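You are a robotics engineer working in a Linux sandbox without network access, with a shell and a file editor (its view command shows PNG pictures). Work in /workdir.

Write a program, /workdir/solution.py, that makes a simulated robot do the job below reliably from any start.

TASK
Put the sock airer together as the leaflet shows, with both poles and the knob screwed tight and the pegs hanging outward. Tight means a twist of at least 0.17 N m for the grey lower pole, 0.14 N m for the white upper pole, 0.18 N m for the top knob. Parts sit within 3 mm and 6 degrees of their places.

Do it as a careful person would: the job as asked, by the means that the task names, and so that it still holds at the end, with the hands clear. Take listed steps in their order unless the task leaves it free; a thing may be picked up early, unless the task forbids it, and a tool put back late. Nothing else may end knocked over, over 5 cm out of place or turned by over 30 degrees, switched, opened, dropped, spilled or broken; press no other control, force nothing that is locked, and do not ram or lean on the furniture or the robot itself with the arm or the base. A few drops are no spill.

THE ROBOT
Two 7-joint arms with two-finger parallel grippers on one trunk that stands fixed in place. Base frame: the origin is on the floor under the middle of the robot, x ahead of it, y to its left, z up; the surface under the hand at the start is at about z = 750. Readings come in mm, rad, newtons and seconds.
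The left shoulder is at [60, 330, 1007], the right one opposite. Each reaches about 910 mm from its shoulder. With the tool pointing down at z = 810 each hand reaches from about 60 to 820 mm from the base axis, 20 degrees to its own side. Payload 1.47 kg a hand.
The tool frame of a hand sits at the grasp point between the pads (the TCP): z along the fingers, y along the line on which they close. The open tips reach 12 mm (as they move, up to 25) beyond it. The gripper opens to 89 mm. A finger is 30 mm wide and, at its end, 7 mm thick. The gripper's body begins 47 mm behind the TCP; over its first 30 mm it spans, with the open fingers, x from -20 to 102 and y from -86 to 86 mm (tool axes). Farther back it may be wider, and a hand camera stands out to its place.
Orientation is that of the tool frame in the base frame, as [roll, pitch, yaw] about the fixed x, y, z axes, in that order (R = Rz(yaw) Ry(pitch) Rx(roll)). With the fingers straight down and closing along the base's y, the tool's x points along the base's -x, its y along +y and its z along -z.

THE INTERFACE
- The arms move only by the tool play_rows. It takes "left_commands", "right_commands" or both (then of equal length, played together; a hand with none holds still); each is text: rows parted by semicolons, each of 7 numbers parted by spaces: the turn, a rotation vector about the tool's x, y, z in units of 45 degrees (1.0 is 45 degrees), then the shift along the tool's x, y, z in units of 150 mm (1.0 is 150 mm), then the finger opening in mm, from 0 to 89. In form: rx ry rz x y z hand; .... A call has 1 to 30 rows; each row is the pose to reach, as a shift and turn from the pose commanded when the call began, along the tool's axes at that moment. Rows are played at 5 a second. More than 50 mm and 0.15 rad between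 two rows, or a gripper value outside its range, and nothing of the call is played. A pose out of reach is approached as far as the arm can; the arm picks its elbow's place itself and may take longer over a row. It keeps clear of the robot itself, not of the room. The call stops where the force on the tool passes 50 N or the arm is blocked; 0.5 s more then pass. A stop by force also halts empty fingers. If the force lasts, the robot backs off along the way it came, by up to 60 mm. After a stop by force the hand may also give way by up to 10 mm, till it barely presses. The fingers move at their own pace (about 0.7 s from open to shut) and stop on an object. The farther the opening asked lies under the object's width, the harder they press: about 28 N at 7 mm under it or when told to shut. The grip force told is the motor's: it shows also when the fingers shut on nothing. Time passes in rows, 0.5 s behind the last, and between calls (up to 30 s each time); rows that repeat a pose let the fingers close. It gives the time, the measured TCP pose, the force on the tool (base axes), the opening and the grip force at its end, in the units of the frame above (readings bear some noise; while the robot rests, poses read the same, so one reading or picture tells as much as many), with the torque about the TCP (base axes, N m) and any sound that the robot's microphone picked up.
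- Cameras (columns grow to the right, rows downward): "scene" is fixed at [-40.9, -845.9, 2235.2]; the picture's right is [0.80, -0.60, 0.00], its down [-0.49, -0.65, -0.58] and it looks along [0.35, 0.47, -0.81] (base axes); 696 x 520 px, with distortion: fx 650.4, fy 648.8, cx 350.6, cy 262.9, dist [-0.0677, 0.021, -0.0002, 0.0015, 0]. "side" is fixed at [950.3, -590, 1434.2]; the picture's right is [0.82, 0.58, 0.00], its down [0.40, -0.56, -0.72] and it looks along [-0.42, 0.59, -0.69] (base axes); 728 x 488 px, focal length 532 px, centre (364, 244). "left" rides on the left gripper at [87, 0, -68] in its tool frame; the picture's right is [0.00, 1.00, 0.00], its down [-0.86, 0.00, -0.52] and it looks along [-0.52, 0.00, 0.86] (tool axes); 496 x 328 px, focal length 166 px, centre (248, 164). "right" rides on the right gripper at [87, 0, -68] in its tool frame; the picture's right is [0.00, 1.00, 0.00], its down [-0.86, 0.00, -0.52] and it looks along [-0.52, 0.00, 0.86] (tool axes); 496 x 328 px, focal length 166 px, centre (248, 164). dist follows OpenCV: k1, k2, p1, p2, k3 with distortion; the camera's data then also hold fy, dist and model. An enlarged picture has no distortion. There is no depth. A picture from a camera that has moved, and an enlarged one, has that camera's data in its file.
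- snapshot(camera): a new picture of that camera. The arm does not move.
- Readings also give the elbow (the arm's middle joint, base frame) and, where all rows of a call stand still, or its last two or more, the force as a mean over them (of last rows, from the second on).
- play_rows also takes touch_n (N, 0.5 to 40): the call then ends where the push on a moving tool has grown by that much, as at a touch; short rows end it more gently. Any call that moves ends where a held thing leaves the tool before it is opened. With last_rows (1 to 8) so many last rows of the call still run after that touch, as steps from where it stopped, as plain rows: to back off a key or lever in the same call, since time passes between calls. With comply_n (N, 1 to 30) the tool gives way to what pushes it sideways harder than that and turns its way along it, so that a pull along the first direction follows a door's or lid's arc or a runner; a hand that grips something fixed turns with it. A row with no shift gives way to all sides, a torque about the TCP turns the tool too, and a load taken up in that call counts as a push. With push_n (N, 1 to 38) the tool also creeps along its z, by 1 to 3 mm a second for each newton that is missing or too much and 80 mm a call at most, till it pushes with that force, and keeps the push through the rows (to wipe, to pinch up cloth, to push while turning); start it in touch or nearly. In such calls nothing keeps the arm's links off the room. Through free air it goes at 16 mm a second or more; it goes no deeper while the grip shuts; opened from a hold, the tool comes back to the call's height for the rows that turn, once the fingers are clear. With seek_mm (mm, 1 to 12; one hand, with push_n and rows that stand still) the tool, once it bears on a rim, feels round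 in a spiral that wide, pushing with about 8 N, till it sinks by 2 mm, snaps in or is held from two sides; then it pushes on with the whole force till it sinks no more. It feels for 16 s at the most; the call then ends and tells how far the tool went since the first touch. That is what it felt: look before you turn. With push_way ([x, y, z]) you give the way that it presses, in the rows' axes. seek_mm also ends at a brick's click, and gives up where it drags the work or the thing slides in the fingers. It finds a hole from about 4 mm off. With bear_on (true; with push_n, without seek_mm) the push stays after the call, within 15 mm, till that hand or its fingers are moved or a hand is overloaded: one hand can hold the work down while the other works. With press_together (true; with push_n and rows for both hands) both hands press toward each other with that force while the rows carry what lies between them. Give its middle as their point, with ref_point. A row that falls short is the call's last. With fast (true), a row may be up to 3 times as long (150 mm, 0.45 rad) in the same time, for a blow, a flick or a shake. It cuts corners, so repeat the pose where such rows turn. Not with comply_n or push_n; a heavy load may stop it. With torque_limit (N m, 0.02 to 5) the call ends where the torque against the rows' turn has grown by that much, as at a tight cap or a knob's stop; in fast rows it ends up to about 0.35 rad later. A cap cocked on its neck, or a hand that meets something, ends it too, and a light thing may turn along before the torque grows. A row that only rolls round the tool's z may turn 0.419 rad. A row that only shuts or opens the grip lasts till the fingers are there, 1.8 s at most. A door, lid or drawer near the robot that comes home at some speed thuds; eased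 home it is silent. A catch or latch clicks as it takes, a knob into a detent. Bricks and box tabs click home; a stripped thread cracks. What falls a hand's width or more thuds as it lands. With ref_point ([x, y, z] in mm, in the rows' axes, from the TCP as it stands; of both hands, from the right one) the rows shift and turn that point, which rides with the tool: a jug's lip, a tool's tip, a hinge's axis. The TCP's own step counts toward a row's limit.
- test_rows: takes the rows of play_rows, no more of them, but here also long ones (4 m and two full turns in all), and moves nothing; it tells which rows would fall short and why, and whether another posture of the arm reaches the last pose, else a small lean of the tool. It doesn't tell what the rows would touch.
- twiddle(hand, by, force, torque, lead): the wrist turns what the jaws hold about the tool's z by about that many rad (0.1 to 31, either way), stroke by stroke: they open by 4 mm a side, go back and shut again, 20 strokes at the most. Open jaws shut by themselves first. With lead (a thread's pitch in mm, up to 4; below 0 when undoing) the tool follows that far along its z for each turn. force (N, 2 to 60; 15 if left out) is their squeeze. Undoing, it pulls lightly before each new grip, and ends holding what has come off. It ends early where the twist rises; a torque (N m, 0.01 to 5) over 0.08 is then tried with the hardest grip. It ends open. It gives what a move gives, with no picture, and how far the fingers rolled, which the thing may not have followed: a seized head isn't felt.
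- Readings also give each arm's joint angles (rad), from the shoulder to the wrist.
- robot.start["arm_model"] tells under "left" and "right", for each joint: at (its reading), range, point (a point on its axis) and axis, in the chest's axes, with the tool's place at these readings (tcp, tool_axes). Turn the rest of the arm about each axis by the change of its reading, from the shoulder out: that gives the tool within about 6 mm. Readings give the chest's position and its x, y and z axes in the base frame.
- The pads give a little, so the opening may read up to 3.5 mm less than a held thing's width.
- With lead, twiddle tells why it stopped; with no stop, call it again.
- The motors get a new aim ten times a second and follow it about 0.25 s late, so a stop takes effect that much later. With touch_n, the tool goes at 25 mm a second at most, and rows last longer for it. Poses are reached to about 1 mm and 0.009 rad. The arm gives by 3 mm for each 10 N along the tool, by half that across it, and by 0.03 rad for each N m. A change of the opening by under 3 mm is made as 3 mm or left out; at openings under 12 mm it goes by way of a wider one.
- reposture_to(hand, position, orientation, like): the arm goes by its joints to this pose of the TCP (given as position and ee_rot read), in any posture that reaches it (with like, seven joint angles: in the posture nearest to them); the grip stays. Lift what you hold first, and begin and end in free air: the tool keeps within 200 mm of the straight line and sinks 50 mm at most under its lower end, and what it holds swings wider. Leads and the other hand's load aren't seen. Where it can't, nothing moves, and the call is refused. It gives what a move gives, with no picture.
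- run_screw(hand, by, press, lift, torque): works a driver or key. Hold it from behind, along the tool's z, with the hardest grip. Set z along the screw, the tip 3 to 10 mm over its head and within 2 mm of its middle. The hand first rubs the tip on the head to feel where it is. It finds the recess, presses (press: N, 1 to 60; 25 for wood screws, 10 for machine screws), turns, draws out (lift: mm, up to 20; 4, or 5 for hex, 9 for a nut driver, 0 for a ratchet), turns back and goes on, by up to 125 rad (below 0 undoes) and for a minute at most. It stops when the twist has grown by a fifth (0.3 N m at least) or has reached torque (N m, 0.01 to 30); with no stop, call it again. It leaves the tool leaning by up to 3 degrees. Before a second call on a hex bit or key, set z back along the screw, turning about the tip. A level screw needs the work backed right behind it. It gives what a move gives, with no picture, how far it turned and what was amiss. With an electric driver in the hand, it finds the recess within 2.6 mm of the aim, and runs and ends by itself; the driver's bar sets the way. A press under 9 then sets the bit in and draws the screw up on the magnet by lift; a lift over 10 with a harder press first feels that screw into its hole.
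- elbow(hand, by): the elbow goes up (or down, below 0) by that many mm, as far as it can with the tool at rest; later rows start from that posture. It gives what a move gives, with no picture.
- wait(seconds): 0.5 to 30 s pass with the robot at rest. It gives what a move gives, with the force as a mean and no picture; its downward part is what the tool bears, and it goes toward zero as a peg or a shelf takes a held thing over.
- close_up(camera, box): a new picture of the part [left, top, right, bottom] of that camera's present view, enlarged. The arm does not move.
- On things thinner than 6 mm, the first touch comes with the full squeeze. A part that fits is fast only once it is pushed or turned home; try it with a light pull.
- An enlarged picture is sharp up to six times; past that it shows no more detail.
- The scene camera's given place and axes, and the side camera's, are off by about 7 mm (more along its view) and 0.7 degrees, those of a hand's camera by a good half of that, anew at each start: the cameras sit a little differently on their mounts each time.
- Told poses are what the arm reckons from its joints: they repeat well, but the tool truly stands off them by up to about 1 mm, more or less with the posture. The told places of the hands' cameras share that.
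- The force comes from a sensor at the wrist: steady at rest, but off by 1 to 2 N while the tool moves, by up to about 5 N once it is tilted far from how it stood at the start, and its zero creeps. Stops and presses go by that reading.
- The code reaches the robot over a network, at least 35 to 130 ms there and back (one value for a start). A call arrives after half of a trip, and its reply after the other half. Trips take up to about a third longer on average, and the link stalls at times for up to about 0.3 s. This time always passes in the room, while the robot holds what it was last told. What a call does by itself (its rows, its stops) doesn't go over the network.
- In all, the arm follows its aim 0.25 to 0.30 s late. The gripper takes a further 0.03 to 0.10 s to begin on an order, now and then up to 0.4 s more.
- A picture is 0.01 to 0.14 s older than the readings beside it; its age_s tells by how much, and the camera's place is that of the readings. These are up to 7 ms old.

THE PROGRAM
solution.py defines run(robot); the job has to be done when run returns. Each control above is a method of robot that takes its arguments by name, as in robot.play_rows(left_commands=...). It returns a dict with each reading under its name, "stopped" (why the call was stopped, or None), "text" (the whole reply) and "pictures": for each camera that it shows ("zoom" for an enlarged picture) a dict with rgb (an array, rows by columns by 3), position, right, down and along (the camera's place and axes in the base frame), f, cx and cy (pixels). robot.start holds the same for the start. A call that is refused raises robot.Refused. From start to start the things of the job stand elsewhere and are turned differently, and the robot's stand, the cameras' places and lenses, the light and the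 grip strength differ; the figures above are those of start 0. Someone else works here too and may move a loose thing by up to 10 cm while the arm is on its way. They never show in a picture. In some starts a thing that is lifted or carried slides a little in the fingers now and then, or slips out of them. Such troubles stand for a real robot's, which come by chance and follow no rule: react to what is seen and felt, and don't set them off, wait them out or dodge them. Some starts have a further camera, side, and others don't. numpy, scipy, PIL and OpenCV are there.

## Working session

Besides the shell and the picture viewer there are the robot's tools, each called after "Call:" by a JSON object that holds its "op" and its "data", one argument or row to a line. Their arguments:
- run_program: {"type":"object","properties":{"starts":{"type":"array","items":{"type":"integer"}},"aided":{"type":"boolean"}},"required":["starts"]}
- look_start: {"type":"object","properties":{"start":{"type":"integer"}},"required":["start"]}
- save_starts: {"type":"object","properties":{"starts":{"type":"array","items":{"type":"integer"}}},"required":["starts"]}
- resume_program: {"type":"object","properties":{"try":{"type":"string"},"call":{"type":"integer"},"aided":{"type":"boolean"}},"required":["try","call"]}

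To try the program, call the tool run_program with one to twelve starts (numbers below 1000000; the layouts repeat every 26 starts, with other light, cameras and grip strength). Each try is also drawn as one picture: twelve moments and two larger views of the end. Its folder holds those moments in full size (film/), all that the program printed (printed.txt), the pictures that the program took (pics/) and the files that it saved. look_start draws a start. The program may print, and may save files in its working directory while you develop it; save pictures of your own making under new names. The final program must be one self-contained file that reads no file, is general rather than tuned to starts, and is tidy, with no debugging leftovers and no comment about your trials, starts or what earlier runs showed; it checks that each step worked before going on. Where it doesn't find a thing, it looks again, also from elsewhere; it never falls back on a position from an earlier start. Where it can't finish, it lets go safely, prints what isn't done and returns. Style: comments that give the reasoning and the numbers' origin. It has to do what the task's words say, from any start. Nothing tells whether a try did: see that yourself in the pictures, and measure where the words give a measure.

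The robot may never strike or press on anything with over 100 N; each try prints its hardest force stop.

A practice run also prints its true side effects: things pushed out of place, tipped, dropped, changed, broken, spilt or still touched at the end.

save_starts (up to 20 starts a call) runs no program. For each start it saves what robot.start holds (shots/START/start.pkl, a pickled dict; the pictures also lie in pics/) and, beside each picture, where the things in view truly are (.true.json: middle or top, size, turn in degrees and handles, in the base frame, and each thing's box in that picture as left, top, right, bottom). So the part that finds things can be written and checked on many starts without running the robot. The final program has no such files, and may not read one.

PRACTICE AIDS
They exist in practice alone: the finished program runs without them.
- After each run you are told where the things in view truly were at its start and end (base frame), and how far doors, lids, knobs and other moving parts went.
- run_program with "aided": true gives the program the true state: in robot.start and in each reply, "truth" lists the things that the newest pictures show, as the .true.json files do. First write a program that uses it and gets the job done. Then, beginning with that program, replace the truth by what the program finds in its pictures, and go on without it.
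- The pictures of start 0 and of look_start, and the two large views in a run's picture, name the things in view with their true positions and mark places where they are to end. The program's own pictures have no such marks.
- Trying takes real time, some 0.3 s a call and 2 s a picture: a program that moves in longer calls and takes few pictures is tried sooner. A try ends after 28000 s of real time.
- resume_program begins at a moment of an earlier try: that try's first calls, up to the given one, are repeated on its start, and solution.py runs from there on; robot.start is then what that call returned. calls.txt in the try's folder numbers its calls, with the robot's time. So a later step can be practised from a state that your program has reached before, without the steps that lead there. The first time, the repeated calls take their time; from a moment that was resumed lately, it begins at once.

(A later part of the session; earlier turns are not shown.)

```bash
cd /workdir && cat src/h_handle.py src/g_survey.py
```

```text
# ----------------------------------------------------------------------------------------
# Handling: taking, passing and setting down.
# ----------------------------------------------------------------------------------------
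HOVER = 45.0        # the last mm before a grasp are gone straight, by feel
TOUCH = 6.0         # N: well over the 1 to 2 N by which the force is off while the tool moves


class Handling(Survey):
    def access(self, hand, T, width, ways, part=None, need=1.0, spares=(12, 7, 4), but=None):
        """Whether the hand can shut on a part or open at T, coming and going along the ways.

        Gives the widest opening that is clear and the joints at the first way's far end, or None.
        """
        obstacles = [body for body in self.bodies if body not in (part, but)]
        if not hand.chain.may_reach(T) or self.gap([Body(gripper(round(width)), T)], obstacles, 3, need) < need:
            return None
        for spare in spares:
            opening = min(WIDE_OPEN, round(width + 2 * spare))
            movers = [Body(gripper(opening), T @ shift(z=-back)) for back in (0, 10, 25, HOVER)]
            if self.gap(movers, obstacles + [part] * bool(part), 3, need) >= need:
                q = hand.chain.posture(*[pose(way) @ T for way in ways], T)
                if q is None or min(self.limb_gap(hand, joints, False) for joints in (q, hand.chain.solve(T, q))) < 8:
                    return None
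                return opening, q
        return None

    def picks(self, body):
        """The ways worth trying to take a part where it lies: cost, hand, grasp and tool pose."""
        skews = (0, 0.2, -0.2) if body.shape is PEG else (0,)       # a peg rolls that far as the pads shut on it
        for grasp, spin in itertools.product(grasps_of(body.shape), spins_of(body.shape)):
            square = body.world @ spin @ grasp.T
            for skew, hand in itertools.product(skews, self.hands) if square[2, 2] < -0.55 else ():
                T = shift(z=11 * abs(skew)) @ square @ about(tip_of(grasp.width) * Z, turn(skew * X))
                outward = T[:3, 3] - hand.shoulder
                failed = any(far < 8 and turned < 0.25 for far, turned in (apart(T, other) for other in self.misses))
                if hand.chain.may_reach(T, 10) and (not skew or grasp.width < 15) and not failed:
                    awkward = angle(T[:3, 2], -Z) + 0.1 * angle(T[:2, 0], outward[:2]) ** 2 + 8 * abs(skew)
                    yield grasp.cost + awkward + max(0, -hand.sign * T[1, 3]) / 100, hand, grasp, T

    def close_on(self, hand, T, grasp, body):
        """Goes the last way to T by feel and shuts the fingers; backs off if the part is not between them."""
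        opening, began = hand.opening, T @ shift(z=5 - HOVER)
        stopped = hand.line(began, touch_n=TOUCH) or hand.line(T, 4, touch_n=TOUCH)
        if stopped and apart(hand.T, T)[0] < 3:     # the tips have met what the part lies on
            stopped = hand.line(hand.T @ shift(z=-1))
        if not stopped:
            hand.fingers(0)
        if stopped or not max(1.5, grasp.width - 5) < hand.width < grasp.width + 6:
            width = hand.width
            hand.fingers(opening)
            hand.line(began, 10)
            self.misses.append(T)
            raise Trouble(f"the fingers {'met something' if stopped else f'shut to {width} mm'} at the {body.shape.name}")
        body.ride_on(hand)
        hand.held, hand.grasp = body, grasp

    def pick(self, hand, body, grasp, T, opening, q):
        note("PICK", hand.side, body, "w", grasp.width, "cost", grasp.cost, grasp.final, T, opening)  #DEV
        hand.fingers(opening)
        self.travel(hand, T @ shift(z=-HOVER), q)
        # It may have been moved meanwhile. Its height is known, so one picture tells where it is.
        ground = Frame(pose(body.middle))
        body.ride_on(ground)
        relative = inv(ground.T) @ T
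        quality = fit([body], [hand.look(body.middle, body.shape.radius + 5)], {ground: FLAT}, FINE, self.things)
        body.ride_on(None)
        moved = (ground.T @ relative - T)[:3, 3]
        note("hover", quality, moved, heading(ground.T) / DEG)  #DEV
        try:
            if quality < DOUBTFUL or norm(moved) > 5:
                raise Trouble(f"the {body.shape.name} is not where it was")
            self.close_on(hand, ground.T @ relative if body.shape in (ARM, PEG) else pose(moved) @ T, grasp, body)
        except Trouble:
            self.lose(body)
            raise
        self.loose.remove(body)
        # The pads centre and square what they shut on.
        planned = min((inv(spin @ grasp.T) for spin in spins_of(body.shape)), key=lambda T: apart(T, body.T)[1])
        starts = [planned, body.T]
        stopped = hand.line(shift(z=15) @ hand.aim, 3, touch_n=12) or hand.line(shift(z=HOVER - 15) @ hand.aim, 10)
        if stopped:
            raise Trouble(f"lifting the {body.shape.name} was stopped: {stopped}")
        self.check_held(hand, starts)

    def drag_out(self, body):
        """Slides a part that the fingers cannot get round to where they best can, under the shut
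        fingertips; tells whether there was a way to."""
        others = [other for other in self.bodies if other is not body]
        middle = apply(body.world, (17, 0, -10) if body.shape is PEG else body.shape.middle)    # a peg, on its clip
        top = middle + 99 * Z * (1 - body.entry(middle + 99 * Z, middle[None], 0)[0])
        picks = sorted(self.picks(body), key=lambda pick: pick[0])[:75:3]

        def gain(way):
            path = (Body(body.shape, pose(share * way + 4 * Z) @ body.world) for share in (0.3, 0.6, 1))
            if self.edge_distance(top + way) < min(45, self.edge_distance(top)) or self.gap(list(path), others, 1) < 0:
                return -np.inf
            room = [self.gap([Body(gripper(min(WIDE_OPEN, round(grasp.width + 14))), pose(way + 3 * Z) @ T)], others, 5, 3)
                    for _, _, grasp, T in picks]
            return np.sum(np.array(room) > 3) - norm(way) / 20

        ways = [far * (self.rack.T @ turn(yaw * DEG * Z))[:3, 0] for far in (20, 35, 55, 80) for yaw in range(0, 360, 30)]
        ways = sorted(zip(map(gain, ways), ways), key=lambda way: -way[0])
        for (worth, way), lean in itertools.product(ways[:12], (0, 0.3, 0.6)):
            for hand, yaw in itertools.product(self.hands_for(top), (90, -90, 0, 45, -45)) if worth > -np.inf else ():
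                toward = unit((top - self.airer.T[:3, 3] if lean > 0.5 else hand.shoulder - top) * (1, 1, 0))
                T = pose(top) @ turn(lean * cross(Z, toward)) @ turn(yaw * DEG * Z) @ DOWN
                T = T @ shift(9 * np.sign(T[:3, 0] @ (toward if lean else way)), 0, -tip_of(0))
                access = self.access(hand, shift(z=3) @ T, 0, [-HOVER * T[:3, 2], way], spares=[0], but=body)
                if access and self.gap([Body(gripper(0), pose(way + 3 * Z) @ T)], others) > 2:
                    note("DRAG", hand.side, body, way, T, worth)  #DEV
                    hand.fingers(0)
                    self.travel(hand, shift(z=3) @ T @ shift(z=-HOVER), access[1])
                    if hand.line(T @ shift(z=-14), 5, touch_n=TOUCH) or hand.line(T @ shift(z=4), 1, touch_n=3):
                        hand.line(pose(way) @ hand.aim, 3, push_n=4)
                    hand.line(hand.T @ shift(z=-HOVER), 10)
                    return True
        return False

    def check_held(self, hand, starts=()):
        """Measures how a part sits in the fingers, with the hand's own camera if that is enough."""
        body = hand.held
        before = body.T
        starts = [*starts, *(before @ shake for shake in shakes_of(body.shape))]
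        views = [hand.look(body.middle, body.shape.radius + 8)]
        if self.measure(body, views, starts) < LIKELY:
            body.T = before
            middle = apply(hand.T, tip_of(hand.width) * Z)
            views += self.look_round(hand.other, middle, 1.6 * body.shape.radius, 2, 280, [body], leans=(50, 70))
            if body.shape.tint in ("orange", "teal", "blue"):
                starts += [inv(hand.T) @ T for _, T in carve(body.shape, views, middle, 0.7 * body.shape.radius, self.things)]
            pivots = [about(tip_of(hand.width) * Z, turn(a * DEG * Y)) @ before for a in (25, -25, 45, -45, 70, -70)]
            self.measure(body, views, starts + pivots)
        note("held", body.quality, inv(before) @ body.T)  #DEV
        if body.quality < DOUBTFUL:
            body.T = before
            self.set_down(hand)
            raise Trouble(f"how the {body.shape.name} sits in the fingers is not to be seen")

    def let_go(self, hand, opening, carrier=None):
        """Opens the fingers, by a little first so as not to flick the part, and backs off."""
        if hand.held and hand.held.carrier is hand:
            hand.held.ride_on(carrier)
        hand.held = None
        hand.fingers(min(opening, hand.width + 8))
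        hand.aim = hand.T
        hand.fingers(opening)
        hand.line(hand.aim @ shift(z=-HOVER), 10)

    def meeting(self, giver, given, taken):
        """Where the part is best passed on, above the airer's top: its pose, and each arm's joints; or None."""
        taker = giver.other
        if norm(given.pads - taken.pads) < 15 or any(
                Body(gripper(min(WIDE_OPEN, round(given.width + more))), given.T).gap(
                    Body(gripper(min(WIDE_OPEN, round(taken.width + 20 - more))), taken.T), 5) < 4 for more in (0, 20)):
            return None
        middle = (given.pads + taken.pads) / 2
        facing = swing(given.T[:3, 2] - taken.T[:3, 2], -giver.sign * Y) @ pose(-middle)
        x, y = self.airer.T[:2, 3]
        poses = [shift(x + 20, y / 2 + aside, 1050) @ turn(yaw * DEG * Z) @ turn(roll * DEG * Y) @ facing
                 for aside in (-90, 0) for yaw in (0, 25, -25) for roll in range(0, 360, 30)]
        ahead = unit(0.4 * X - Z)
        for P in sorted(poses, key=lambda P: -round(apply(P, middle + given.T[:3, 2] + taken.T[:3, 2]) @ ahead - apply(P, middle) @ ahead, 1))[:36]:
            A, B = P @ given.T, P @ taken.T
            qa = giver.chain.posture(A, A @ shift(z=-HOVER))
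            qb = None if qa is None else taker.chain.posture(B @ shift(z=-HOVER), B)
            if qb is not None:
                limbs = giver.chain.limbs(qa)[:, None] - taker.chain.limbs(taker.chain.solve(B, qb))
                hands = [Body(gripper(WIDE_OPEN), T) for T in (A, B)]
                if min((norm(limbs) - LIMB_RADII - LIMB_RADII[:, None]).min(), self.gap(hands, self.bodies),
                       self.limb_gap(giver, qa, False), self.limb_gap(taker, qb, False)) > 20:
                    return P, qa, qb
        return None

    def hand_over(self, giver, taken, P, qa, qb):
        body, taker = giver.held, giver.other
        note("PASS", giver.side, body.shape.name, "to w", taken.width, taken.T, taken.final, P)  #DEV
        if self.hand_gap(giver, qa, 25) < 25:
            self.go_home(taker)
        self.travel(giver, P @ inv(body.T), qa)
        taker.fingers(taken.width + 20)
        self.travel(taker, P @ taken.T @ shift(z=-HOVER), qb)
        before = body.T
        self.measure(body, [hand.look(body.middle, body.shape.radius + 5) for hand in self.hands])
        note("passing", body.quality, inv(before) @ body.T)  #DEV
        if body.quality < DOUBTFUL or apart(before, body.T)[1] > 0.35:
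            raise Trouble(f"the {body.shape.name} has shifted in the fingers")
        self.close_on(taker, body.world @ taken.T, taken, body)
        self.let_go(giver, giver.width + 20)
        body.T = inv(taken.T)
        self.check_held(taker)

    def set_down(self, hand):
        """Lowers what the hand holds onto a free spot, upright if it can stand, and lets go."""
        body = hand.held
        tools = [turn(yaw * DEG * Z) @ DOWN for yaw in range(-90, 91, 45)]
        upright = [spin @ inv(body.T) for spin in spins_of(body.shape)[::2]] * (body.shape not in (ARM, PEG))
        spots = lattice(self.rack.T[:2, 3] - (130, 160), self.board.T[:2, 3] + (130, 260), 20).reshape(-1, 2)
        spots = spots[np.argsort(norm(spots - hand.home[:2, 3] - (130, 0)))]
        for group, spot in itertools.product((upright, tools), spots):
            around = circle(12) * (body.shape.radius + 5) + (*spot, TABLE_Z)
            under, over = (np.min([other.distance(around + z * Z) for other in self.bodies], 0) for z in (4, 14))
            if over.min() < 5 or under.min() < 0 <= under.max():
                continue
            for tool in group:
                placed = Body(body.shape, tool @ body.T)
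                T = shift(*spot - placed.middle[:2], TABLE_Z + BOARD_THICK * (under.min() < 0) + 4 - placed.lowest) @ tool
                if access := self.access(hand, T, hand.width, [HOVER * Z, -HOVER * T[:3, 2]]):
                    note("SET DOWN", hand.side, body.shape.name, T)  #DEV
                    self.travel(hand, shift(z=HOVER) @ T, access[1])
                    hand.line(shift(z=-30) @ T, 2, touch_n=4)
                    self.let_go(hand, access[0])
                    return self.lose(body)
        raise Trouble(f"there is no room to set the {body.shape.name} down")


# ----------------------------------------------------------------------------------------
# Finding things.
# ----------------------------------------------------------------------------------------
FLAT = (1e-4, 1e-4, 0.1, 10, 10, 0.1)       # how a thing that stands on the table is free to move
FINE = (6, 4, 3, 2, 1.5, 1, 0.7)            # mm within which edges are looked for, round by round
# Shares of a shape's edges that are found: about 0.9 where it is, under 0.5 where it is not.
SURE, LIKELY, DOUBTFUL = 0.88, 0.7, 0.55


def white_balance(rgb):
    """Gains that turn the table grey: it makes up most of the pixels that are nearly so."""
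    pixels = rgb[40:200, 100:400].reshape(-1, 3).astype(float) + 1
    pixels = pixels[(pixels.min(1) > 0.72 * pixels.max(1)) & (pixels.mean(1) > min(60, np.median(pixels)))]
    return 1 / np.median(pixels / pixels.mean(1)[:, None], 0) if len(pixels) else 1.0


def find_flat(shape, views, low, high, yaws=(0,), step=6.0, others=()):
    """The likeliest place of a thing that stands on the table."""
    lies = [shift(z=TABLE_Z) @ turn(yaw * DEG * Z) for yaw in yaws]
    guesses = [Body(shape, T) for _, T in sweep(shape, lies, views, low, high, others, step, most=3)]
    for body in guesses:
        fit([body], views, {body: FLAT}, (12, 9, 6, 4, 3, 2), others)
    return max(guesses, key=lambda body: body.quality)


def lies_of(shape, fallen):
    """How a part may rest, at a height halfway between the table's and a board's."""
    turns = [np.eye(4), turn(np.pi * X)][:1 + fallen] * (shape is not ARM)
    if fallen and shape not in (DISH, DISC):
        turns += [turn(yaw * DEG * Z) @ turn(k * np.pi / 2 * X)
                  for yaw in range(0, 360, 12) for k in (1, -1)[:1 + (shape is ARM)]]
    return [shift(z=TABLE_Z + BOARD_THICK / 2 - Body(shape, T).lowest) @ T for T in (T @ pose(-shape.middle) for T in turns)]


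def shakes_of(shape):
    """Changes of pose from which a fit is begun anew, in case it has settled on the wrong edges."""
    spins = [turn(yaw * DEG * Z) for yaw in range(0, 60 if shape is HUB else 1, 10)]
    return spins + [T for way in (Z, -Z, X, -X, Y, -Y) for T in (about(shape.middle, turn(8 / shape.radius * way)), pose(5 * way))]


class Survey(Scene):
    def measure(self, body, views, starts=None):
        """Fits one body, from as many of the starts as it takes, and gives the fit's quality.

        Views from a single station hardly tell depth, so there the body stays near its start.
        """
        slack = (0.15, 5) if len({view.station for view in views}) > 1 else (0.005, 0.3)
        others = [other for other in self.things
                  if other is not body and norm(other.middle - body.middle) < other.shape.radius + 200]
        results = []
        for body.T in starts or [body.T @ shake for shake in shakes_of(body.shape)]:
            results.append((fit([body], views, {body: slack}, FINE, others), body.T))
            if body.quality > SURE + 0.06 * (body.shape is HUB):        # its outline fits at any turn
                break
        body.quality, body.T = max(results, key=lambda result: result[0])
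        return body.quality

    def lay_down(self, body):
        """Takes a part into the list of loose ones, its height evened to what it lies on."""
        for level in (TABLE_Z, TABLE_Z + BOARD_THICK):
            if abs(body.lowest - level) < 2.5 and not (body.shape is ARM and body.T[2, 2] > 0.9):
                body.T = shift(z=level - body.lowest) @ body.T
        self.loose.append(body)
        note("found", body)  #DEV

    def overviews(self, hand, aside=0.0):
        """Views over one hand's half of the table from three places, each with enlarged tiles."""
        views, y = [], (self.board.T[1, 3] + self.rack.T[1, 3]) / 2 - 30
        for x, out, z, lean in ((470, 130, 1100, 14), (620, 280, 1080, 0), (450, 400, 1100, 14)):
            wide = self.overview(hand, (x - abs(aside) / 2, y + hand.sign * (out + aside), z), lean)
            if wide:
                tiles = [hand.look((x, y + hand.sign * (270 + aside), TABLE_Z), 135) for x in (470, 700)]
                views += filter(None, [wide, *tiles])
        return views

    def find_fixtures(self):
        views, self.fixtures = [], [Body(UNSURVEYED, shift(z=TABLE_Z))]
        for hand in self.hands:
            hand.line(shift(z=max(0, 1090 - hand.T[2, 3])) @ hand.T)
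            self.go_home(hand)
        for hand in self.hands:
            hand.gains = white_balance(self.overview(hand, (480, 140 * hand.sign, 1120), 22).rgb)
            views.append(hand.look())
        foot = find_flat(FOOT, views, (400, -300), (850, 300), step=5)
        y = foot.T[1, 3]
        leaflet = find_flat(LEAFLET, views, (650, y - 250), (1000, y + 250), range(-32, 33, 4))
        self.board = find_flat(BOARD, views[:1], (420, y + 150), (750, y + 450), range(-12, 13, 3))
        self.rack = find_flat(RACK, views[1:], (420, y - 350), (750, y - 80), range(-12, 13, 3))
        self.fixtures = [leaflet, self.board, self.rack, Body(TROLLEY, pose(self.board.T[:3, 3])),
                         Body(LAUNDRY, pose(self.rack.T[:3, 3])), *self.fixtures]
        self.airer.T = pose(foot.T[:3, 3])
        self.fitted = [Body(FOOT, np.eye(4), self.airer)]
        note(foot, *self.fixtures)  #DEV
        return views

    def calibrate(self):
        """Finds how the cameras sit on the hands, from views of the foot and of the fingertips."""
        foot, views, tips = self.fitted[0], [], []
        for hand in self.hands:
            for roll, bearing, lean in ((0, 180, 42), (-100, 130, 35), (-50, 180, 8), (30, 110, 42), (110, 190, 25)):
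                for less in (1, 0.7, 0.4):
                    slant = (35 + less * (lean - 35)) * DEG     # 260 mm up, the fingers clear the poles
                    T = gaze(foot.middle, 260 / np.cos(slant), np.pi + hand.sign * less * (bearing - 180) * DEG,
                             slant, hand.sign * roll * less * DEG)
                    if self.visit(hand, T, hand.chain.posture(T, swivels=[0.0]), 12):
                        views += [hand.look(foot.middle, 85), hand.look(foot.middle, 20)]
                        break
            self.overview(hand, foot.middle + (-170, 0, 290), 0)
            for opening, sides in ((30, [0]), (WIDE_OPEN, [-47, 47])):
                hand.fingers(opening)
                seen = [hand.look(apply(hand.T, (0, y, tip_of(opening) - 14)), 26) for y in sides]
                for view in seen:
                    view.own, view.station = [], Frame(shift(1e4 * (1 + len(tips))))
                    tips.append(Body(fingertips(hand.width), view.station.T))
                views += seen
        free = {hand.mount: (0.005, 2.5) for hand in self.hands} | {self.airer: (1e-4, 1e-4, 1e-4, 10, 10, 0.3)}
        free |= {view.station: STATION_SLACK for view in views if view.own}
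        fit([foot, *tips], views, free, (10, 8, 6, 4, 3, 2, 1.5, 1, 1, 0.7))
        note("calibrated", len(views), foot, [round(float(b.quality), 2) for b in tips], *[inv(CAMERA_MOUNT) @ h.mount.T for h in self.hands])  #DEV

    def missing(self, shape):
        parts = self.loose + self.fitted + [hand.held for hand in self.hands if hand.held]
        return (6 if shape in (ARM, PEG) else 1) - sum(body.shape is shape for body in parts)

    def find(self, shape, views, low, high, fallen=False):
        """Adds the parts of a shape that the views show between low and high (x, y) to the loose ones."""
        low = np.maximum(low, self.rack.T[:2, 3] + TABLE_CORNER - (15, 60))
        if shape is PEG:
            guesses = find_tinted(PEG, views, low, high, self.things, self.missing(PEG) + 1)
        elif shape is ARM and not fallen:
            guesses = [Body(ARM, self.rack.T @ shift(x, 50.5, 28) @ turn(-90 * DEG * Z)) for x in range(-125, 126, 50)]
        else:
            wide = list({view.station: view for view in sorted(views, key=lambda v: -v.f)}.values())
            guesses = [Body(shape, T) for _, T in sweep(shape, lies_of(shape, fallen), wide, low, high,
                                                        self.loose + self.fitted, most=10 if fallen else 4)]
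        for body in guesses:
            near = best_views(views, body.middle, shape.radius)
            if self.measure(body, near, [body.T]) > 0.4 or shape is ARM:
                self.measure(body, near)
        for body in sorted(guesses, key=lambda body: -body.quality):
            alone = all(other.distance(body.middle[None])[0] > 1 and body.gap(other, 1) > -3.5
                        for other in self.loose + self.fitted)
            if body.quality > DOUBTFUL and body.lowest > TABLE_Z - 4 and alone and self.missing(shape):
                self.lay_down(body)

    def take_stock(self, hand, shapes, aside=0.0, fallen=False):
        """Looks for parts all over one hand's half of the table."""
        views, fixture = self.overviews(hand, aside), self.board if hand is self.left else self.rack
        fit([fixture], [view for view in views if view.f < 1.2 * FOCAL], {fixture: FLAT}, (9, 6, 4, 3, 2, 1))
        for shape in shapes:
            self.find(shape, views, fixture.middle[:2] - (230, 310), fixture.middle[:2] + (340, 310), fallen)

    def look_for(self, shape, spot, span):
        """Looks for a part within span of a spot, from three sides."""
        spot = np.array([*spot[:2], TABLE_Z + 15])
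        views = self.look_round(self.hands_for(spot)[0], spot, span + shape.radius, 3, 190 + span, spread=40)
        for fallen in (False, True)[:1 + (shape is not PEG)]:
            if len(views) > 1 and self.missing(shape):
                self.find(shape, views, spot[:2] - span, spot[:2] + span, fallen)

    def search(self, shape):
        """Looks for a part: round the place where one was last seen, then all over, then from elsewhere."""
        def searches():
            for spot in reversed(self.last_seen.pop(shape, [])):
                yield self.look_for(shape, spot, 125)
            for aside, hand in itertools.product((0, -90, 70), self.hands[::-1 if shape in (ARM, PEG) else 1]):
                yield self.take_stock(hand, [shape], aside, fallen=aside != 0)

        if not any(body.shape is shape for _ in searches() for body in self.loose):
            raise Trouble(f"the {shape.name} is nowhere to be seen")

    def lose(self, body):
        """Strikes a part from the scene, as it is not where it was thought to be."""
        note("LOST", body)  #DEV
        self.last_seen.setdefault(body.shape, []).append(body.middle)
        self.loose, self.fitted = ([other for other in bodies if other is not body] for bodies in (self.loose, self.fitted))
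        for hand in self.hands:
            hand.held = None if hand.held is body else hand.held

    def refit_airer(self, views, blockers=()):
        """Follows the airer, which may have slid a little, and its hub, which turns freely at first.
        It counts as there if one of its parts shows clearly: many edges are white on white."""
        blockers = [*blockers, *self.fitted, *(hand.held for hand in self.hands if hand.held)]
        wheel = [body for body in self.fitted if body.shape in (HUB, ARM)]
        start, results = shift(z=TABLE_Z - self.airer.T[2, 3]) @ self.airer.T, []
        for yaw in sorted(range(-30, 31, 5), key=abs) if wheel else ():
            self.airer.T = start @ turn(yaw * DEG * Z)
            results.append((fit(wheel, views, {self.airer: FLAT}, (6, 4, 2, 1), blockers) - abs(yaw) / 1000, self.airer.T))
            if results[-1][0] > (0.75 if wheel[2:] else 0.92):
                break
        self.airer.T = max(results, key=lambda result: result[0], default=(0, start))[1]
        parts = [body for body in self.fitted if body.shape is not PEG]
        fit(parts, views, {self.airer: FLAT}, (2, 1) if wheel else FINE, blockers)
        found = any(body.quality > (LIKELY if body.shape.tint == "white" else DOUBTFUL) for body in parts)
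        if not found:
            self.airer.T = start
        note("airer", found, self.airer.T, len(results), [round(float(b.quality), 2) for b in parts])  #DEV
        return found

    def find_airer(self):
        """Finds the airer anew by its foot, from high enough to clear it wherever it stands."""
        middle, far = self.airer.T[:3, 3], round(320 + self.fitted[-1].middle[2] - TABLE_Z)
        for span, hand in itertools.product((130, 260), self.hands[::1 if middle[1] > 0 else -1]):
            views = self.look_round(hand.other if hand.held else hand, middle, span + 40, 3, far, self.fitted,
                                    leans=(12, 30), spread=30)
            if views:
                foot = find_flat(FOOT, views, middle[:2] - span, middle[:2] + span, step=4)
                self.airer.T = shift(*foot.T[:2, 3] - self.airer.T[:2, 3]) @ self.airer.T
                if self.refit_airer(views):
                    return
        self.airer.T = pose(middle, self.airer.T[:3, :3])
        raise Trouble("the airer is not to be seen")
```

```bash
cd /workdir && cat src/d_robot.py src/e_scene.py src/f_grasps.py
```

```text
# ----------------------------------------------------------------------------------------
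# The robot: kinematics, and one hand with its camera.
# ----------------------------------------------------------------------------------------
DOWN = pose(R=np.diag([1.0, -1, -1]))       # fingers down, camera on the side away from the robot
CAMERA_MOUNT = frame_zy((86.6, 0, -67.5), (-0.5178, 0, 0.8555), (-0.8555, 0, -0.5178))
LOOKING_DOWN = frame_zy((0, 0, 0), -Z, -X) @ inv(CAMERA_MOUNT)
PICTURE, FOCAL = np.array([496, 328]), 166.1
# Balls that enclose an arm: column, shoulder, upper arm, elbow, forearm, wrist, flange.
LIMB_RADII = np.array([75, 75, 110, 85, 75, 80, 115, 85, 75, 65, 65, 65, 70, 85, 65, 55, 50])
WIDE_OPEN = 89


class Trouble(Exception):
    """A step went wrong; a new attempt may mend it."""


class Chain:
    """An arm's kinematics, from the model that the robot gives at the start."""

    def __init__(self, start, side):
        model = start["arm_model"][side]
        chest = pose(start["chest position"], np.transpose(start["chest axes"]))
        self.at, self.range = np.array(model["at"]), np.array(model["range"])
        self.points, self.axes = apply(chest, model["point"]), unit(model["axis"] @ chest[:3, :3].T)
        tool = chest @ pose(model["tcp"], np.transpose(model["tool_axes"]))
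        self.tool = frame_zy(tool[:3, 3], tool[:3, 2], tool[:3, 1])

    def forward(self, q):
        """The tool's pose, and a point and the direction of each joint's axis."""
        R, t, points, axes = np.eye(3), np.zeros(3), np.empty((7, 3)), np.empty((7, 3))
        for i, vector in enumerate(self.axes * (q - self.at)[:, None]):
            points[i], axes[i] = R @ self.points[i] + t, R @ self.axes[i]
            R = R @ cv2.Rodrigues(vector)[0]
            t = points[i] - R @ self.points[i]
        return pose(t, R) @ self.tool, points, axes

    def limbs(self, q):
        """The middles of the balls that enclose the arm."""
        T, points, axes = self.forward(q)
        shoulder, upper, elbow, wrist = points[[1, 2, 3, 5]]
        fore = wrist + axes[4] * (axes[4] @ (elbow - wrist))
        return np.vstack([shoulder - np.outer((180, 90), Z), shoulder + np.outer((0, 0.35, 0.6, 0.85), upper - shoulder),
                          elbow, fore + np.outer(np.arange(7) / 6, wrist - fore), apply(T, np.outer((-260, -205, -160), Z))])

    def solve(self, T, q):
        """Damped Newton steps from q. The third joint stays, which keeps the elbow's side."""
        for _ in range(30):
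            now, points, axes = self.forward(q)
            spin = cv2.Rodrigues(T[:3, :3] @ now[:3, :3].T)[0][:, 0]
            error = np.concatenate([(T - now)[:3, 3] / 300, spin])
            if np.abs(error).max() < 3e-4:
                return q
            J = np.vstack([cross(axes, now[:3, 3] - points).T / 300, axes.T]) * (1, 1, 0, 1, 1, 1, 1)
            step = J.T @ np.linalg.solve(J @ J.T + 1e-3 * np.eye(6), error)
            q = q + step * min(1, 0.6 / np.abs(step).max())
        return None

    def easy(self, q):
        """Whether rows can be trusted there: off the stops, with the elbow and wrist not straight."""
        return (q is not None and (q > self.range[:, 0] + 0.15).all() and (q < self.range[:, 1] - 0.15).all()
                and 0.6 < q[3] < 2.85 and 0.3 < abs(q[5]) < 2.7)

    def may_reach(self, T, spare=0.0):
        """A quick test: the wrist, 250 mm behind the TCP, is at most 725 mm from the shoulder."""
        return math.dist(T[:3, 3] - 250 * T[:3, 2], self.points[1]) < 725 - spare

    def posture(self, T, *then, swivels=(0.0, 0.8, -0.8)):
        """Easy joint angles for T, from which the poses then are reached as well; or None."""
        if not all(map(self.may_reach, (T, *then))):
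            return None
        wrist = apply(T, -250 * Z) - self.points[1]
        bearing = np.arctan2(wrist[1], wrist[0]) * self.axes[0, 2]
        for swivel in swivels:
            q = self.solve(T, np.array([bearing - swivel / 2, 0.1, swivel, 1.7, 0, 1.2, 0]))
            if q is not None:
                q[[4, 6]] = wrap(q[[4, 6]])
                if self.easy(q) and all(self.easy(self.solve(other, q)) for other in then):
                    return q
        return None


class Hand(Frame):
    """T is the tool's pose as measured, aim the one commanded, from which rows are reckoned."""

    def __init__(self, robot, side):
        super().__init__(np.eye(4))
        self.robot, self.side, self.sign = robot, side, 1 if side == "left" else -1
        self.chain, self.mount, self.gains = Chain(robot.start, side), Frame(CAMERA_MOUNT), 1.0
        self.shoulder = self.chain.points[1]
        self.home = shift(350, 440 * self.sign, 1080) @ turn(0.3 * self.sign * Z) @ DOWN
        self.home_joints = self.chain.posture(self.home)
        self.other = self.held = self.grasp = None
        self.read(robot.start)
        self.aim, self.opening = self.T, min(self.width, WIDE_OPEN)

    def read(self, reply):
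        position, rot, self.q, self.force, self.torque = (
            np.array(reply[f"{self.side}_{key}"], float)
            for key in ("position", "ee_rot", "joint angles", "force", "wrist_torque"))
        T = pose(position, Rotation.from_euler("xyz", rot).as_matrix())
        if np.abs(T - self.T).max() > 0.15:
            self.station = None
        self.T, self.width = T, reply[self.side + "_grip_width"]
        self.body, self.limbs = Body(gripper(round(self.width)), T), self.chain.limbs(self.q)

    @contextlib.contextmanager
    def supposed(self, q):
        """For planning: within this, the arm counts as standing at those joint angles."""
        real = self.q, self.T, self.body, self.limbs
        self.q, self.T, self.limbs = q, self.chain.forward(q)[0], self.chain.limbs(q)
        self.body = Body(self.body.shape, self.T)
        yield
        self.q, self.T, self.body, self.limbs = real

    def call(self, control, **arguments):
        reply = getattr(self.robot, control)(**arguments)
        self.read(reply)
        self.other.read(reply)
        if reply["stopped"] or control == "twiddle" or "push_n" in arguments or "out of reach" in reply["text"]:
            self.aim = self.T
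        trace(self, control, arguments, reply)  #DEV
        return reply

    def play(self, poses, opening=None, **options):
        """Plays the poses as rows, and tells why they were stopped, if they were."""
        self.opening = self.opening if opening is None else np.clip(opening, 0, WIDE_OPEN)
        steps = [inv(self.aim) @ T for T in poses]
        rows = [(*turn_of(D) / (45 * DEG), *D[:3, 3] / 150, self.opening) for D in steps]
        options[self.side + "_commands"] = ";".join(" ".join(f"{v:.5f}" for v in row) for row in rows)
        self.aim = poses[-1]
        return self.call("play_rows", **options)["stopped"]

    def line(self, T, step=40.0, **options):
        """Goes straight to T by rows of at most step mm and 0.14 rad."""
        far, turned = apart(self.aim, T)
        n = int(max(far / step, turned / 0.14)) + 1
        poses = [between(self.aim, T, (i + 1) / n) for i in range(n)]
        for i in range(0, n, 30):
            if stopped := self.play(poses[i:i + 30], **options):
                return stopped
        return None

    def fingers(self, opening):
        return self.play([self.aim], opening)

    def trim(self, T, **options):
        """Goes to T and takes out what the arm falls short."""
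        for _ in range(4):
            far, turned = apart(self.T, T)
            if far < 0.3 and turned < 0.005 or self.line(T @ inv(self.T) @ self.aim, **options):
                break

    def swing_to(self, q):
        """Goes straight in the joints, in pieces short enough that the tool's arc is never refused."""
        for joints in np.linspace(self.q, q, int(np.abs(q - self.q)[:6].max() / 0.8) + 2)[1:]:
            T = self.chain.forward(joints)[0]
            try:
                self.aim = T
                stopped = self.call("reposture_to", hand=self.side, position=T[:3, 3].tolist(), like=joints.tolist(),
                                    orientation=Rotation.from_matrix(T[:3, :3]).as_euler("xyz").tolist())["stopped"]
            except self.robot.Refused:
                note("refused", T[:3, 3], self.q, joints, sys.exc_info()[1])  #DEV
                self.aim = self.T
                stopped = next(filter(None, (self.line(self.chain.forward(part)[0], touch_n=15)
                                             for part in np.linspace(self.q, joints, 5)[1:])), None)
            if stopped:
                return stopped
        return None

    def look(self, point=None, radius=0.0):
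        """The camera's whole view, or the part round a point enlarged; None if that is out of view."""
        half = 1.0
        if point is not None:
            c = apply(inv(self.T @ self.mount.T), point)
            pixel = PICTURE / 2 + FOCAL * c[:2] / max(c[2], 1)
            if not (0 < pixel[0] < PICTURE[0] and 0 < pixel[1] < PICTURE[1]):
                return None
            half = max(FOCAL * radius * norm(c) / c[2] ** 2 / PICTURE[1], 1 / 12)      # sharp up to six times
        if half > 0.45:
            picture = self.robot.snapshot(camera=self.side)["pictures"][self.side]
        else:
            pixel = np.clip(pixel, half * PICTURE, (1 - half) * PICTURE)
            box = np.r_[pixel - half * PICTURE, pixel + half * PICTURE].round().astype(int).tolist()
            picture = self.robot.close_up(camera=self.side, box=box)["pictures"]["zoom"]
        if self.station is None:
            # The tool's and the camera's told poses are both rounded; their mean is the better one.
            axes = Rotation.from_matrix(np.column_stack([picture[k] for k in ("right", "down", "along")]))
            self.station = Frame(between(pose(picture["position"], axes.as_matrix()) @ inv(CAMERA_MOUNT), self.T, 0.5))
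        fingers = Body(gripper(round(self.width), whole=False), np.eye(4), self.station)
        view = View(picture, self.station, self.mount, self.gains, [fingers, self.other.body])
        keep(self, picture, view)  #DEV
        return view


def gaze(point, far, bearing, lean, roll=0.0):
    """The tool pose whose camera looks at point from that far and that bearing, lean off the vertical.

    At roll 0 the hand stays on the robot's side of the camera, where its joints are easiest.
    """
    way = -np.array([np.cos(bearing) * np.sin(lean), np.sin(bearing) * np.sin(lean), np.cos(lean)])
    return pose(point - far * way) @ swing(-Z, way) @ turn(roll * Z) @ LOOKING_DOWN


@functools.cache
def gazes(far, lean):
    return [gaze(np.zeros(3), far, bearing * DEG, lean * DEG, roll * DEG) for bearing in range(0, 360, 30) for roll in range(0, 360, 60)]


# ----------------------------------------------------------------------------------------
# The scene: what stands where, and how the hands get about in it and look at it.
# ----------------------------------------------------------------------------------------
STATION_SLACK = (2e-4, 0.4)     # rad and mm by which a hand stands off its told pose


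class Scene:
    def __init__(self, robot):
        self.left, self.right = self.hands = Hand(robot, "left"), Hand(robot, "right")
        self.left.other, self.right.other = self.right, self.left
        self.fixtures, self.loose, self.fitted = [], [], []
        self.last_seen = {}                 # for each shape, where parts of it went missing
        self.misses = []                    # tool poses at which a grasp has failed
        self.random = np.random.default_rng(0)
        self.airer = Frame(np.eye(4))       # the foot's middle; it turns with the hub

    @property
    def bodies(self):
        return self.fixtures + self.loose + self.fitted

    @property
    def things(self):
        """The bodies, less those that only stand for room to keep out of."""
        return [body for body in self.bodies if body.shape.tint]

    def hands_for(self, point):
        """Both hands, that on the point's side of the airer first."""
        return self.hands[::1 if point[1] > self.airer.T[1, 3] else -1]

    def edge_distance(self, point):
        """How far a point lies within the table's near edges."""
        return min(point[:2] - self.rack.T[:2, 3] - TABLE_CORNER)

    def obstacles(self, hand, but=()):
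        """All that a hand may meet or that may block its view, the other hand included."""
        return [body for body in (*self.bodies, hand.other.body, hand.other.held) if body and body not in but]

    # -- clearance --
    @staticmethod
    def gap(movers, obstacles, far=30.0, enough=-1.0):
        """The least distance of the movers from the table and the obstacles; the search ends under enough."""
        gap = min(far, *(apply(mover.world, mover.shape.corners)[:, 2].min() - TABLE_Z for mover in movers))
        for mover, body in itertools.product(movers, obstacles):
            if gap < enough:
                break
            gap = min(gap, mover.gap(body, max(gap, 1.0)))
        return gap

    def limb_gap(self, hand, q, with_other=True):
        limbs = hand.chain.limbs(q)
        large = [body for body in self.bodies if body.shape.radius > 40] + [hand.other.body] * with_other
        gaps = [limbs[:, 2] - TABLE_Z + 1e3 * (limbs[:, 0] < 200)] + [body.distance(limbs, 200) for body in large]
        if with_other:
            theirs, mine = hand.other.limbs, Body(hand.body.shape, hand.chain.forward(q)[0])
            gaps += [(norm(limbs[:, None] - theirs) - LIMB_RADII).min(1), mine.distance(theirs, 200)]
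        return (np.min(gaps, 0) - LIMB_RADII).min()

    def hand_gap(self, hand, q, far, with_other=True, enough=-1.0):
        """The clearance of an arm, its hand and what that holds at these joint angles."""
        T = hand.chain.forward(q)[0]
        movers = [Body(hand.body.shape, T)] + ([Body(hand.held.shape, T @ hand.held.T)] if hand.held else [])
        gap = self.gap(movers, self.obstacles(hand) if with_other else self.bodies, far, enough)
        return gap if gap < enough else min(gap, self.limb_gap(hand, q, with_other))

    # -- getting about --
    def route(self, hand, T, q, with_other=True, detours=0):
        """The joint angles at the ends of legs that lead to T, each straight in the joints; or None.

        At either end the hand rises no more than it must: straight up, slanting away from the
        airer, or out to its own side. In between it goes straight, by its home, or by a random detour.
        """
        ends = [(end, joints, self.hand_gap(hand, joints, 25, with_other)) for end, joints in ((hand.T, hand.q), (T, q))]
        rises = [(0, 0, 0), (30, 0, 90)] + [(up, up * slant, 0) for up in (50, 110, 180, 270) for slant in (0, 0.5)]
        vias = [hand.home_joints, *filter(hand.chain.easy, (hand.q + q) / 2 + self.random.normal(0, 0.5, (detours, 7)))]

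        @functools.cache
        def stop(end, rise):
            if end is None:
                return vias[rise]
            place, joints, _ = ends[end]
            away, inward = (unit(way * (1, 1, 0)) for way in ((place - self.airer.T)[:3, 3], hand.shoulder - place[:3, 3]))
            for back in (0, 60, 140) if any(rise) else ():
                raised = pose(rise @ np.array([Z, away, hand.sign * Y]) + back * inward) @ place
                for solved in (hand.chain.solve(raised, joints), hand.chain.posture(raised)):
                    if hand.chain.easy(solved):
                        return solved
            return None if any(rise) else joints

        @functools.cache
        def clear(a, b):
            qa, qb = stop(*a), stop(*b)
            if qa is None or qb is None:
                return False
            n = int((apart(*(hand.chain.forward(joints)[0] for joints in (qa, qb)))[0] + 150 * np.abs(qb - qa).max()) / 25) + 2
            for share in sorted(np.arange(1, n + 1) / n, key=lambda share: abs(share - 0.5)):
                joints = qa + (qb - qa) * share
                place = hand.chain.forward(joints)[0]
                # Near an end that is itself cramped, the way need only open out.
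                need = min(22, *(gap - 4 + 0.1 * apart(place, end)[0] for end, _, gap in ends))
                if self.hand_gap(hand, joints, 25, with_other, need) < need:
                    return False
            return True

        pairs = sorted(itertools.product(rises, repeat=2), key=lambda pair: np.sum(np.multiply(pair, (1, 2, 1.5))))
        for via, (first, last) in itertools.product([[]] + [[(None, i)] for i in range(len(vias))], pairs):
            stops = list(dict.fromkeys([(0, rises[0]), (0, first), *via, (1, last), (1, rises[0])]))
            if all(clear(a, b) for a, b in sorted(zip(stops, stops[1:]), key=lambda leg: leg[0][0] != leg[1][0])):
                return [stop(*key) for key in stops[1:]]
        return None

    def follow(self, hand, legs):
        for joints in legs or ():
            if np.abs(joints - hand.q).max() > 0.02 and (stopped := hand.swing_to(joints)):
                raise Trouble(f"the {hand.side} hand was stopped on its way: {stopped}")
        return bool(legs)

    def travel(self, hand, T, q):
        """Takes the hand through free air to T, after sending the other one home if it is in the way."""
        def send_home(which, detours=0):
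            return self.follow(which, self.route(which, which.home, which.home_joints, detours=detours))

        free = self.hand_gap(hand, q, 25) >= self.hand_gap(hand, q, 25, False) or hand.other.held
        if free and self.follow(hand, self.route(hand, T, q)):
            return
        for detours in (0, 80):
            if not send_home(hand.other, detours) and send_home(hand, detours):     # they hem each other in
                send_home(hand.other, detours)
            if self.follow(hand, self.route(hand, T, q, detours=detours)):
                return
        note("no way", hand.T, hand.q, self.hand_gap(hand, hand.q, 25), self.limb_gap(hand, hand.q), T, q, self.hand_gap(hand, q, 25), self.limb_gap(hand, q))  #DEV
        raise Trouble(f"no clear way for the {hand.side} hand")

    def go_home(self, hand):
        self.travel(hand, hand.home, hand.home_joints)

    def visit(self, hand, T, q, need):
        """Travels to T if the hand has need mm of room there and a way to it; tells whether it did."""
        if q is None or self.hand_gap(hand, q, need + 5, False) < need or not self.route(hand, T, q, False):
            return False
        self.travel(hand, T, q)
        return True

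    # -- looking --
    def viewpoints(self, hand, point, far=230, apart_from=(), but=(), leans=(12, 30, 45), spread=50):
        """Poses and joints with a clear view of point: the nearest first that are spread degrees off the eyes given."""
        choices = [hand.T] + [pose(point) @ T for more in (0, 70) for lean in leans for T in gazes(far + more, lean)]
        cameras = np.array(choices) @ hand.mount.T
        sights = cameras[:, :3, 3] - point
        crowded = sum(np.maximum(0, spread - angle(sights, eye - point) / DEG) for eye in apart_from)
        aside = np.maximum(0, angle(-sights, cameras[:, :3, 2]) / DEG - 30) + np.maximum(0, min(leans) - angle(sights, Z) / DEG)
        distance, turned = np.transpose([apart(hand.T, T) for T in choices])
        across = np.maximum(0, 90 - hand.sign * (np.array(choices) @ (0, 0, -250, 1))[:, 1])    # of the wrist
        costs = (12 * (crowded + aside) + 2 * np.maximum(0, norm(sights) - far) + 3 * across
                 + distance / 2 + 70 * turned + 60 * (distance > 1))
        blockers = [body for body in self.obstacles(hand, but) if body.distance(point[None])[0] > 6 or body is hand.other.body]
        for i in np.argsort(costs):
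            T, eye = choices[i], cameras[i, :3, 3]
            if not hand.chain.may_reach(T) or (norm(np.linspace(eye, point, 12)[:, None] - hand.other.limbs) < LIMB_RADII).any():
                continue
            if not any(body.hides(eye, point[None], 2).any() for body in (*blockers, Body(gripper(round(hand.width), False), T))):
                q = hand.chain.posture(T, swivels=[0.0]) if i else hand.q
                if not i or q is not None and self.hand_gap(hand, q, 35, enough=30) >= 30:
                    yield T, q

    def look_round(self, hand, point, radius, count, far=230, but=(), seen=(), **more):
        """Enlarged views of a point from several sides, other than those that it has been seen from."""
        views = []
        for _ in range(count):
            for T, q in itertools.islice(self.viewpoints(hand, point, far, [v.eye for v in (*seen, *views)], but, **more), 25):
                if q is hand.q or self.route(hand, T, q):
                    self.travel(hand, T, q)
                    views += filter(None, [hand.look(point, radius)])
                    break
        return views

    def overview(self, hand, eye, lean):
        """A wide view from about that place, leaning forward by lean degrees; None if there is no getting there."""
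        for more in ((0, 0, 0), (30, 0, 0), (0, 0, 40), (-40, 0, 80), (60, 0, 80), (-100, 0, 110)):
            T = gaze(np.add(eye, more), 0, np.pi, lean * DEG)
            if self.visit(hand, T, hand.chain.posture(T), 30):
                return hand.look()
        return None


# ----------------------------------------------------------------------------------------
# The ways to hold each part. A final grasp is one with which the part can be fitted; from
# any other, the part is passed to the other hand.
# ----------------------------------------------------------------------------------------
class Grasp:
    def __init__(self, T, width, cost=0.0, final=False):
        self.T, self.width, self.cost, self.final = T, width, cost, final
        self.pads = apply(T, (tip_of(width) - 6) * Z)

    def spun(self, spin):
        return Grasp(spin @ self.T, self.width, self.cost, self.final)


@functools.cache
def spins_of(shape):
    """The turns about its axis that make no difference to holding or fitting a part."""
    return [turn(yaw * DEG * Z) for yaw in range(0, 1 if shape in (ARM, PEG) else 360, 20)]


def pinches(point, closing, width, tilts, depth, cost=0.0, final=False, aside=0.0):
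    """Grasps from the part's top, tilted about the closing line, with the tips depth beyond point."""
    grasps = []
    for tilt, k in itertools.product(tilts, (1, -1)):
        top = X if closing[2] == 1 else unit(closing * closing[2] - Z)
        approach = apply(turn(closing * tilt * DEG), top)
        tcp = point + approach * (depth - tip_of(width)) + aside * cross(closing, approach)
        grasps.append(Grasp(frame_zy(tcp, approach, k * closing), width, cost, final))
    return grasps


def peg_grasps():
    """A peg lies any way up, so each pair of its faces is tried from all round. The less of
    the faces the pads cover, the more a grasp costs."""
    faces = (((16.95, -4.5, -40), (16.95, 4.5, -14), X, 9.9, 0.0),      # the jaws, across
             ((12, 0, -40), (21.9, 0, -15), Y, 9.9, 0.0),               # the jaws, as they close
             ((-6.5, 0, 0), (6.5, 0, 16), Y, 13, 0.0),                  # the socket
             ((7.7, -6.5, 0), (7.7, 6.5, 16), X, 28.4, 0.0),            # the socket and the handles
             ((12, -5, -11.7), (21.9, 5, -11.7), Z, 59.2, 1.0))         # end to end
    depths = [(6.5, 0), (3, 0), (-1, 0)] + [(d, k * a) for d, a in ((6.5, 7), (3, 7), (1, 8), (2.5, 12)) for k in (1, -1)]
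    grasps = []
    for (low, high, closing, width, cost), (depth, aside) in itertools.product(faces, depths):
        face = lattice(low, high, 1.0).reshape(-1, 3)
        for grasp in pinches(np.add(low, high) / 2, closing, width, np.arange(16) * 22.5, depth, cost, aside=aside):
            x, _, z = apply(inv(grasp.T), face).T
            area = np.sum((np.abs(x) < 15) & (z < tip_of(width)))
            if area > 35 and Body(gripper(width, False), grasp.T).distance(PEG.wire).min() > -0.3:
                grasp.cost += 100 / area
                grasp.final = bool(grasp.T[2, 2] < -0.3 and area > 60)
                grasps.append(grasp)
    return grasps


@functools.cache
def grasps_of(shape):
    if shape is DISH:       # wider than the hand opens: by the wall, which leans out by 14 degrees
        rim = np.array([59.4, 0, 18]), apply(turn(14 * DEG * Y), X), 3
        return pinches(*rim, [0], 11, 0, True) + pinches(*rim, [20, -20], 6, 1, True)
    if shape is LOWER:
        return (pinches(70 * Z, Y, 24, [0], 28, 0, True) + pinches(52 * Z, Y, 24, [25, 45], 12, 0, True)
                + pinches(52 * Z, Y, 24, [70, 90], 9, 0.5, True) + pinches(16 * Z, Y, 24, [90, 115], 8, 0.5))
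    if shape is UPPER:      # from straight above, its rod ends 3 mm short of the palm
        return (pinches(64 * Z, Y, 22, [0], 11, 0, True) + pinches(46 * Z, Y, 22, [45], 10, 0, True)
                + pinches(46 * Z, Y, 22, [70, 90], 8, 0.5, True) + pinches(16 * Z, Y, 22, [90, 115], 7, 0.5))
    if shape is HUB:
        return (pinches(28 * Z, Y, 80, [0], 18, 0, True) + pinches(20 * Z, Y, 80, [20, 40], 8, 0.5, True)
                + pinches(14 * Z, Y, 80, [135, 180], 0, 1) + pinches(np.array([-28, 0, 14]), Z, 28, [0], 6, 2))
    if shape is DISC:       # by the boss, or across the plate
        return (pinches(16 * Z, Y, 28, [0], 10, 0, True) + pinches(11 * Z, Y, 28, [10, 20, 35], 2.5, 0.5, True, 9)
                + pinches(2 * Z, Y, 68, [180], 6, 1))
    if shape is KNOB:
        return (pinches(20 * Z, Y, 30.4, [0], 15, 0, True) + pinches(12 * Z, Y, 30.4, [10, 20, 35], 4, 0.5, True, 8)
                + pinches(5 * Z, Y, 30.4, [90], 10, 1, False, 12) + pinches(0 * Z, Y, 30.4, [180], 8, 1)
                + pinches(20 * Z, Y, 30.4, [0], 8, 1, True))
    if shape is ARM:        # across the bar, between the rack's two rails; if it has fallen, by the bar's ends
        return [*(grasp for x, tilts, depth, cost in ((42, [0], 8, 0), (42, [20, -20, 35, -35], 8, 0.3), (50, [0, 25, -25], 8, 1))
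                  for grasp in pinches(np.array([x, 0, 5]), Y, 8, tilts, depth, cost, True)),
                *(grasp for x in (21, 77) for grasp in pinches(np.array([x, 0, 4.9]), Z, 9.8, [90, -90], 2, 2))]
    return peg_grasps()
```

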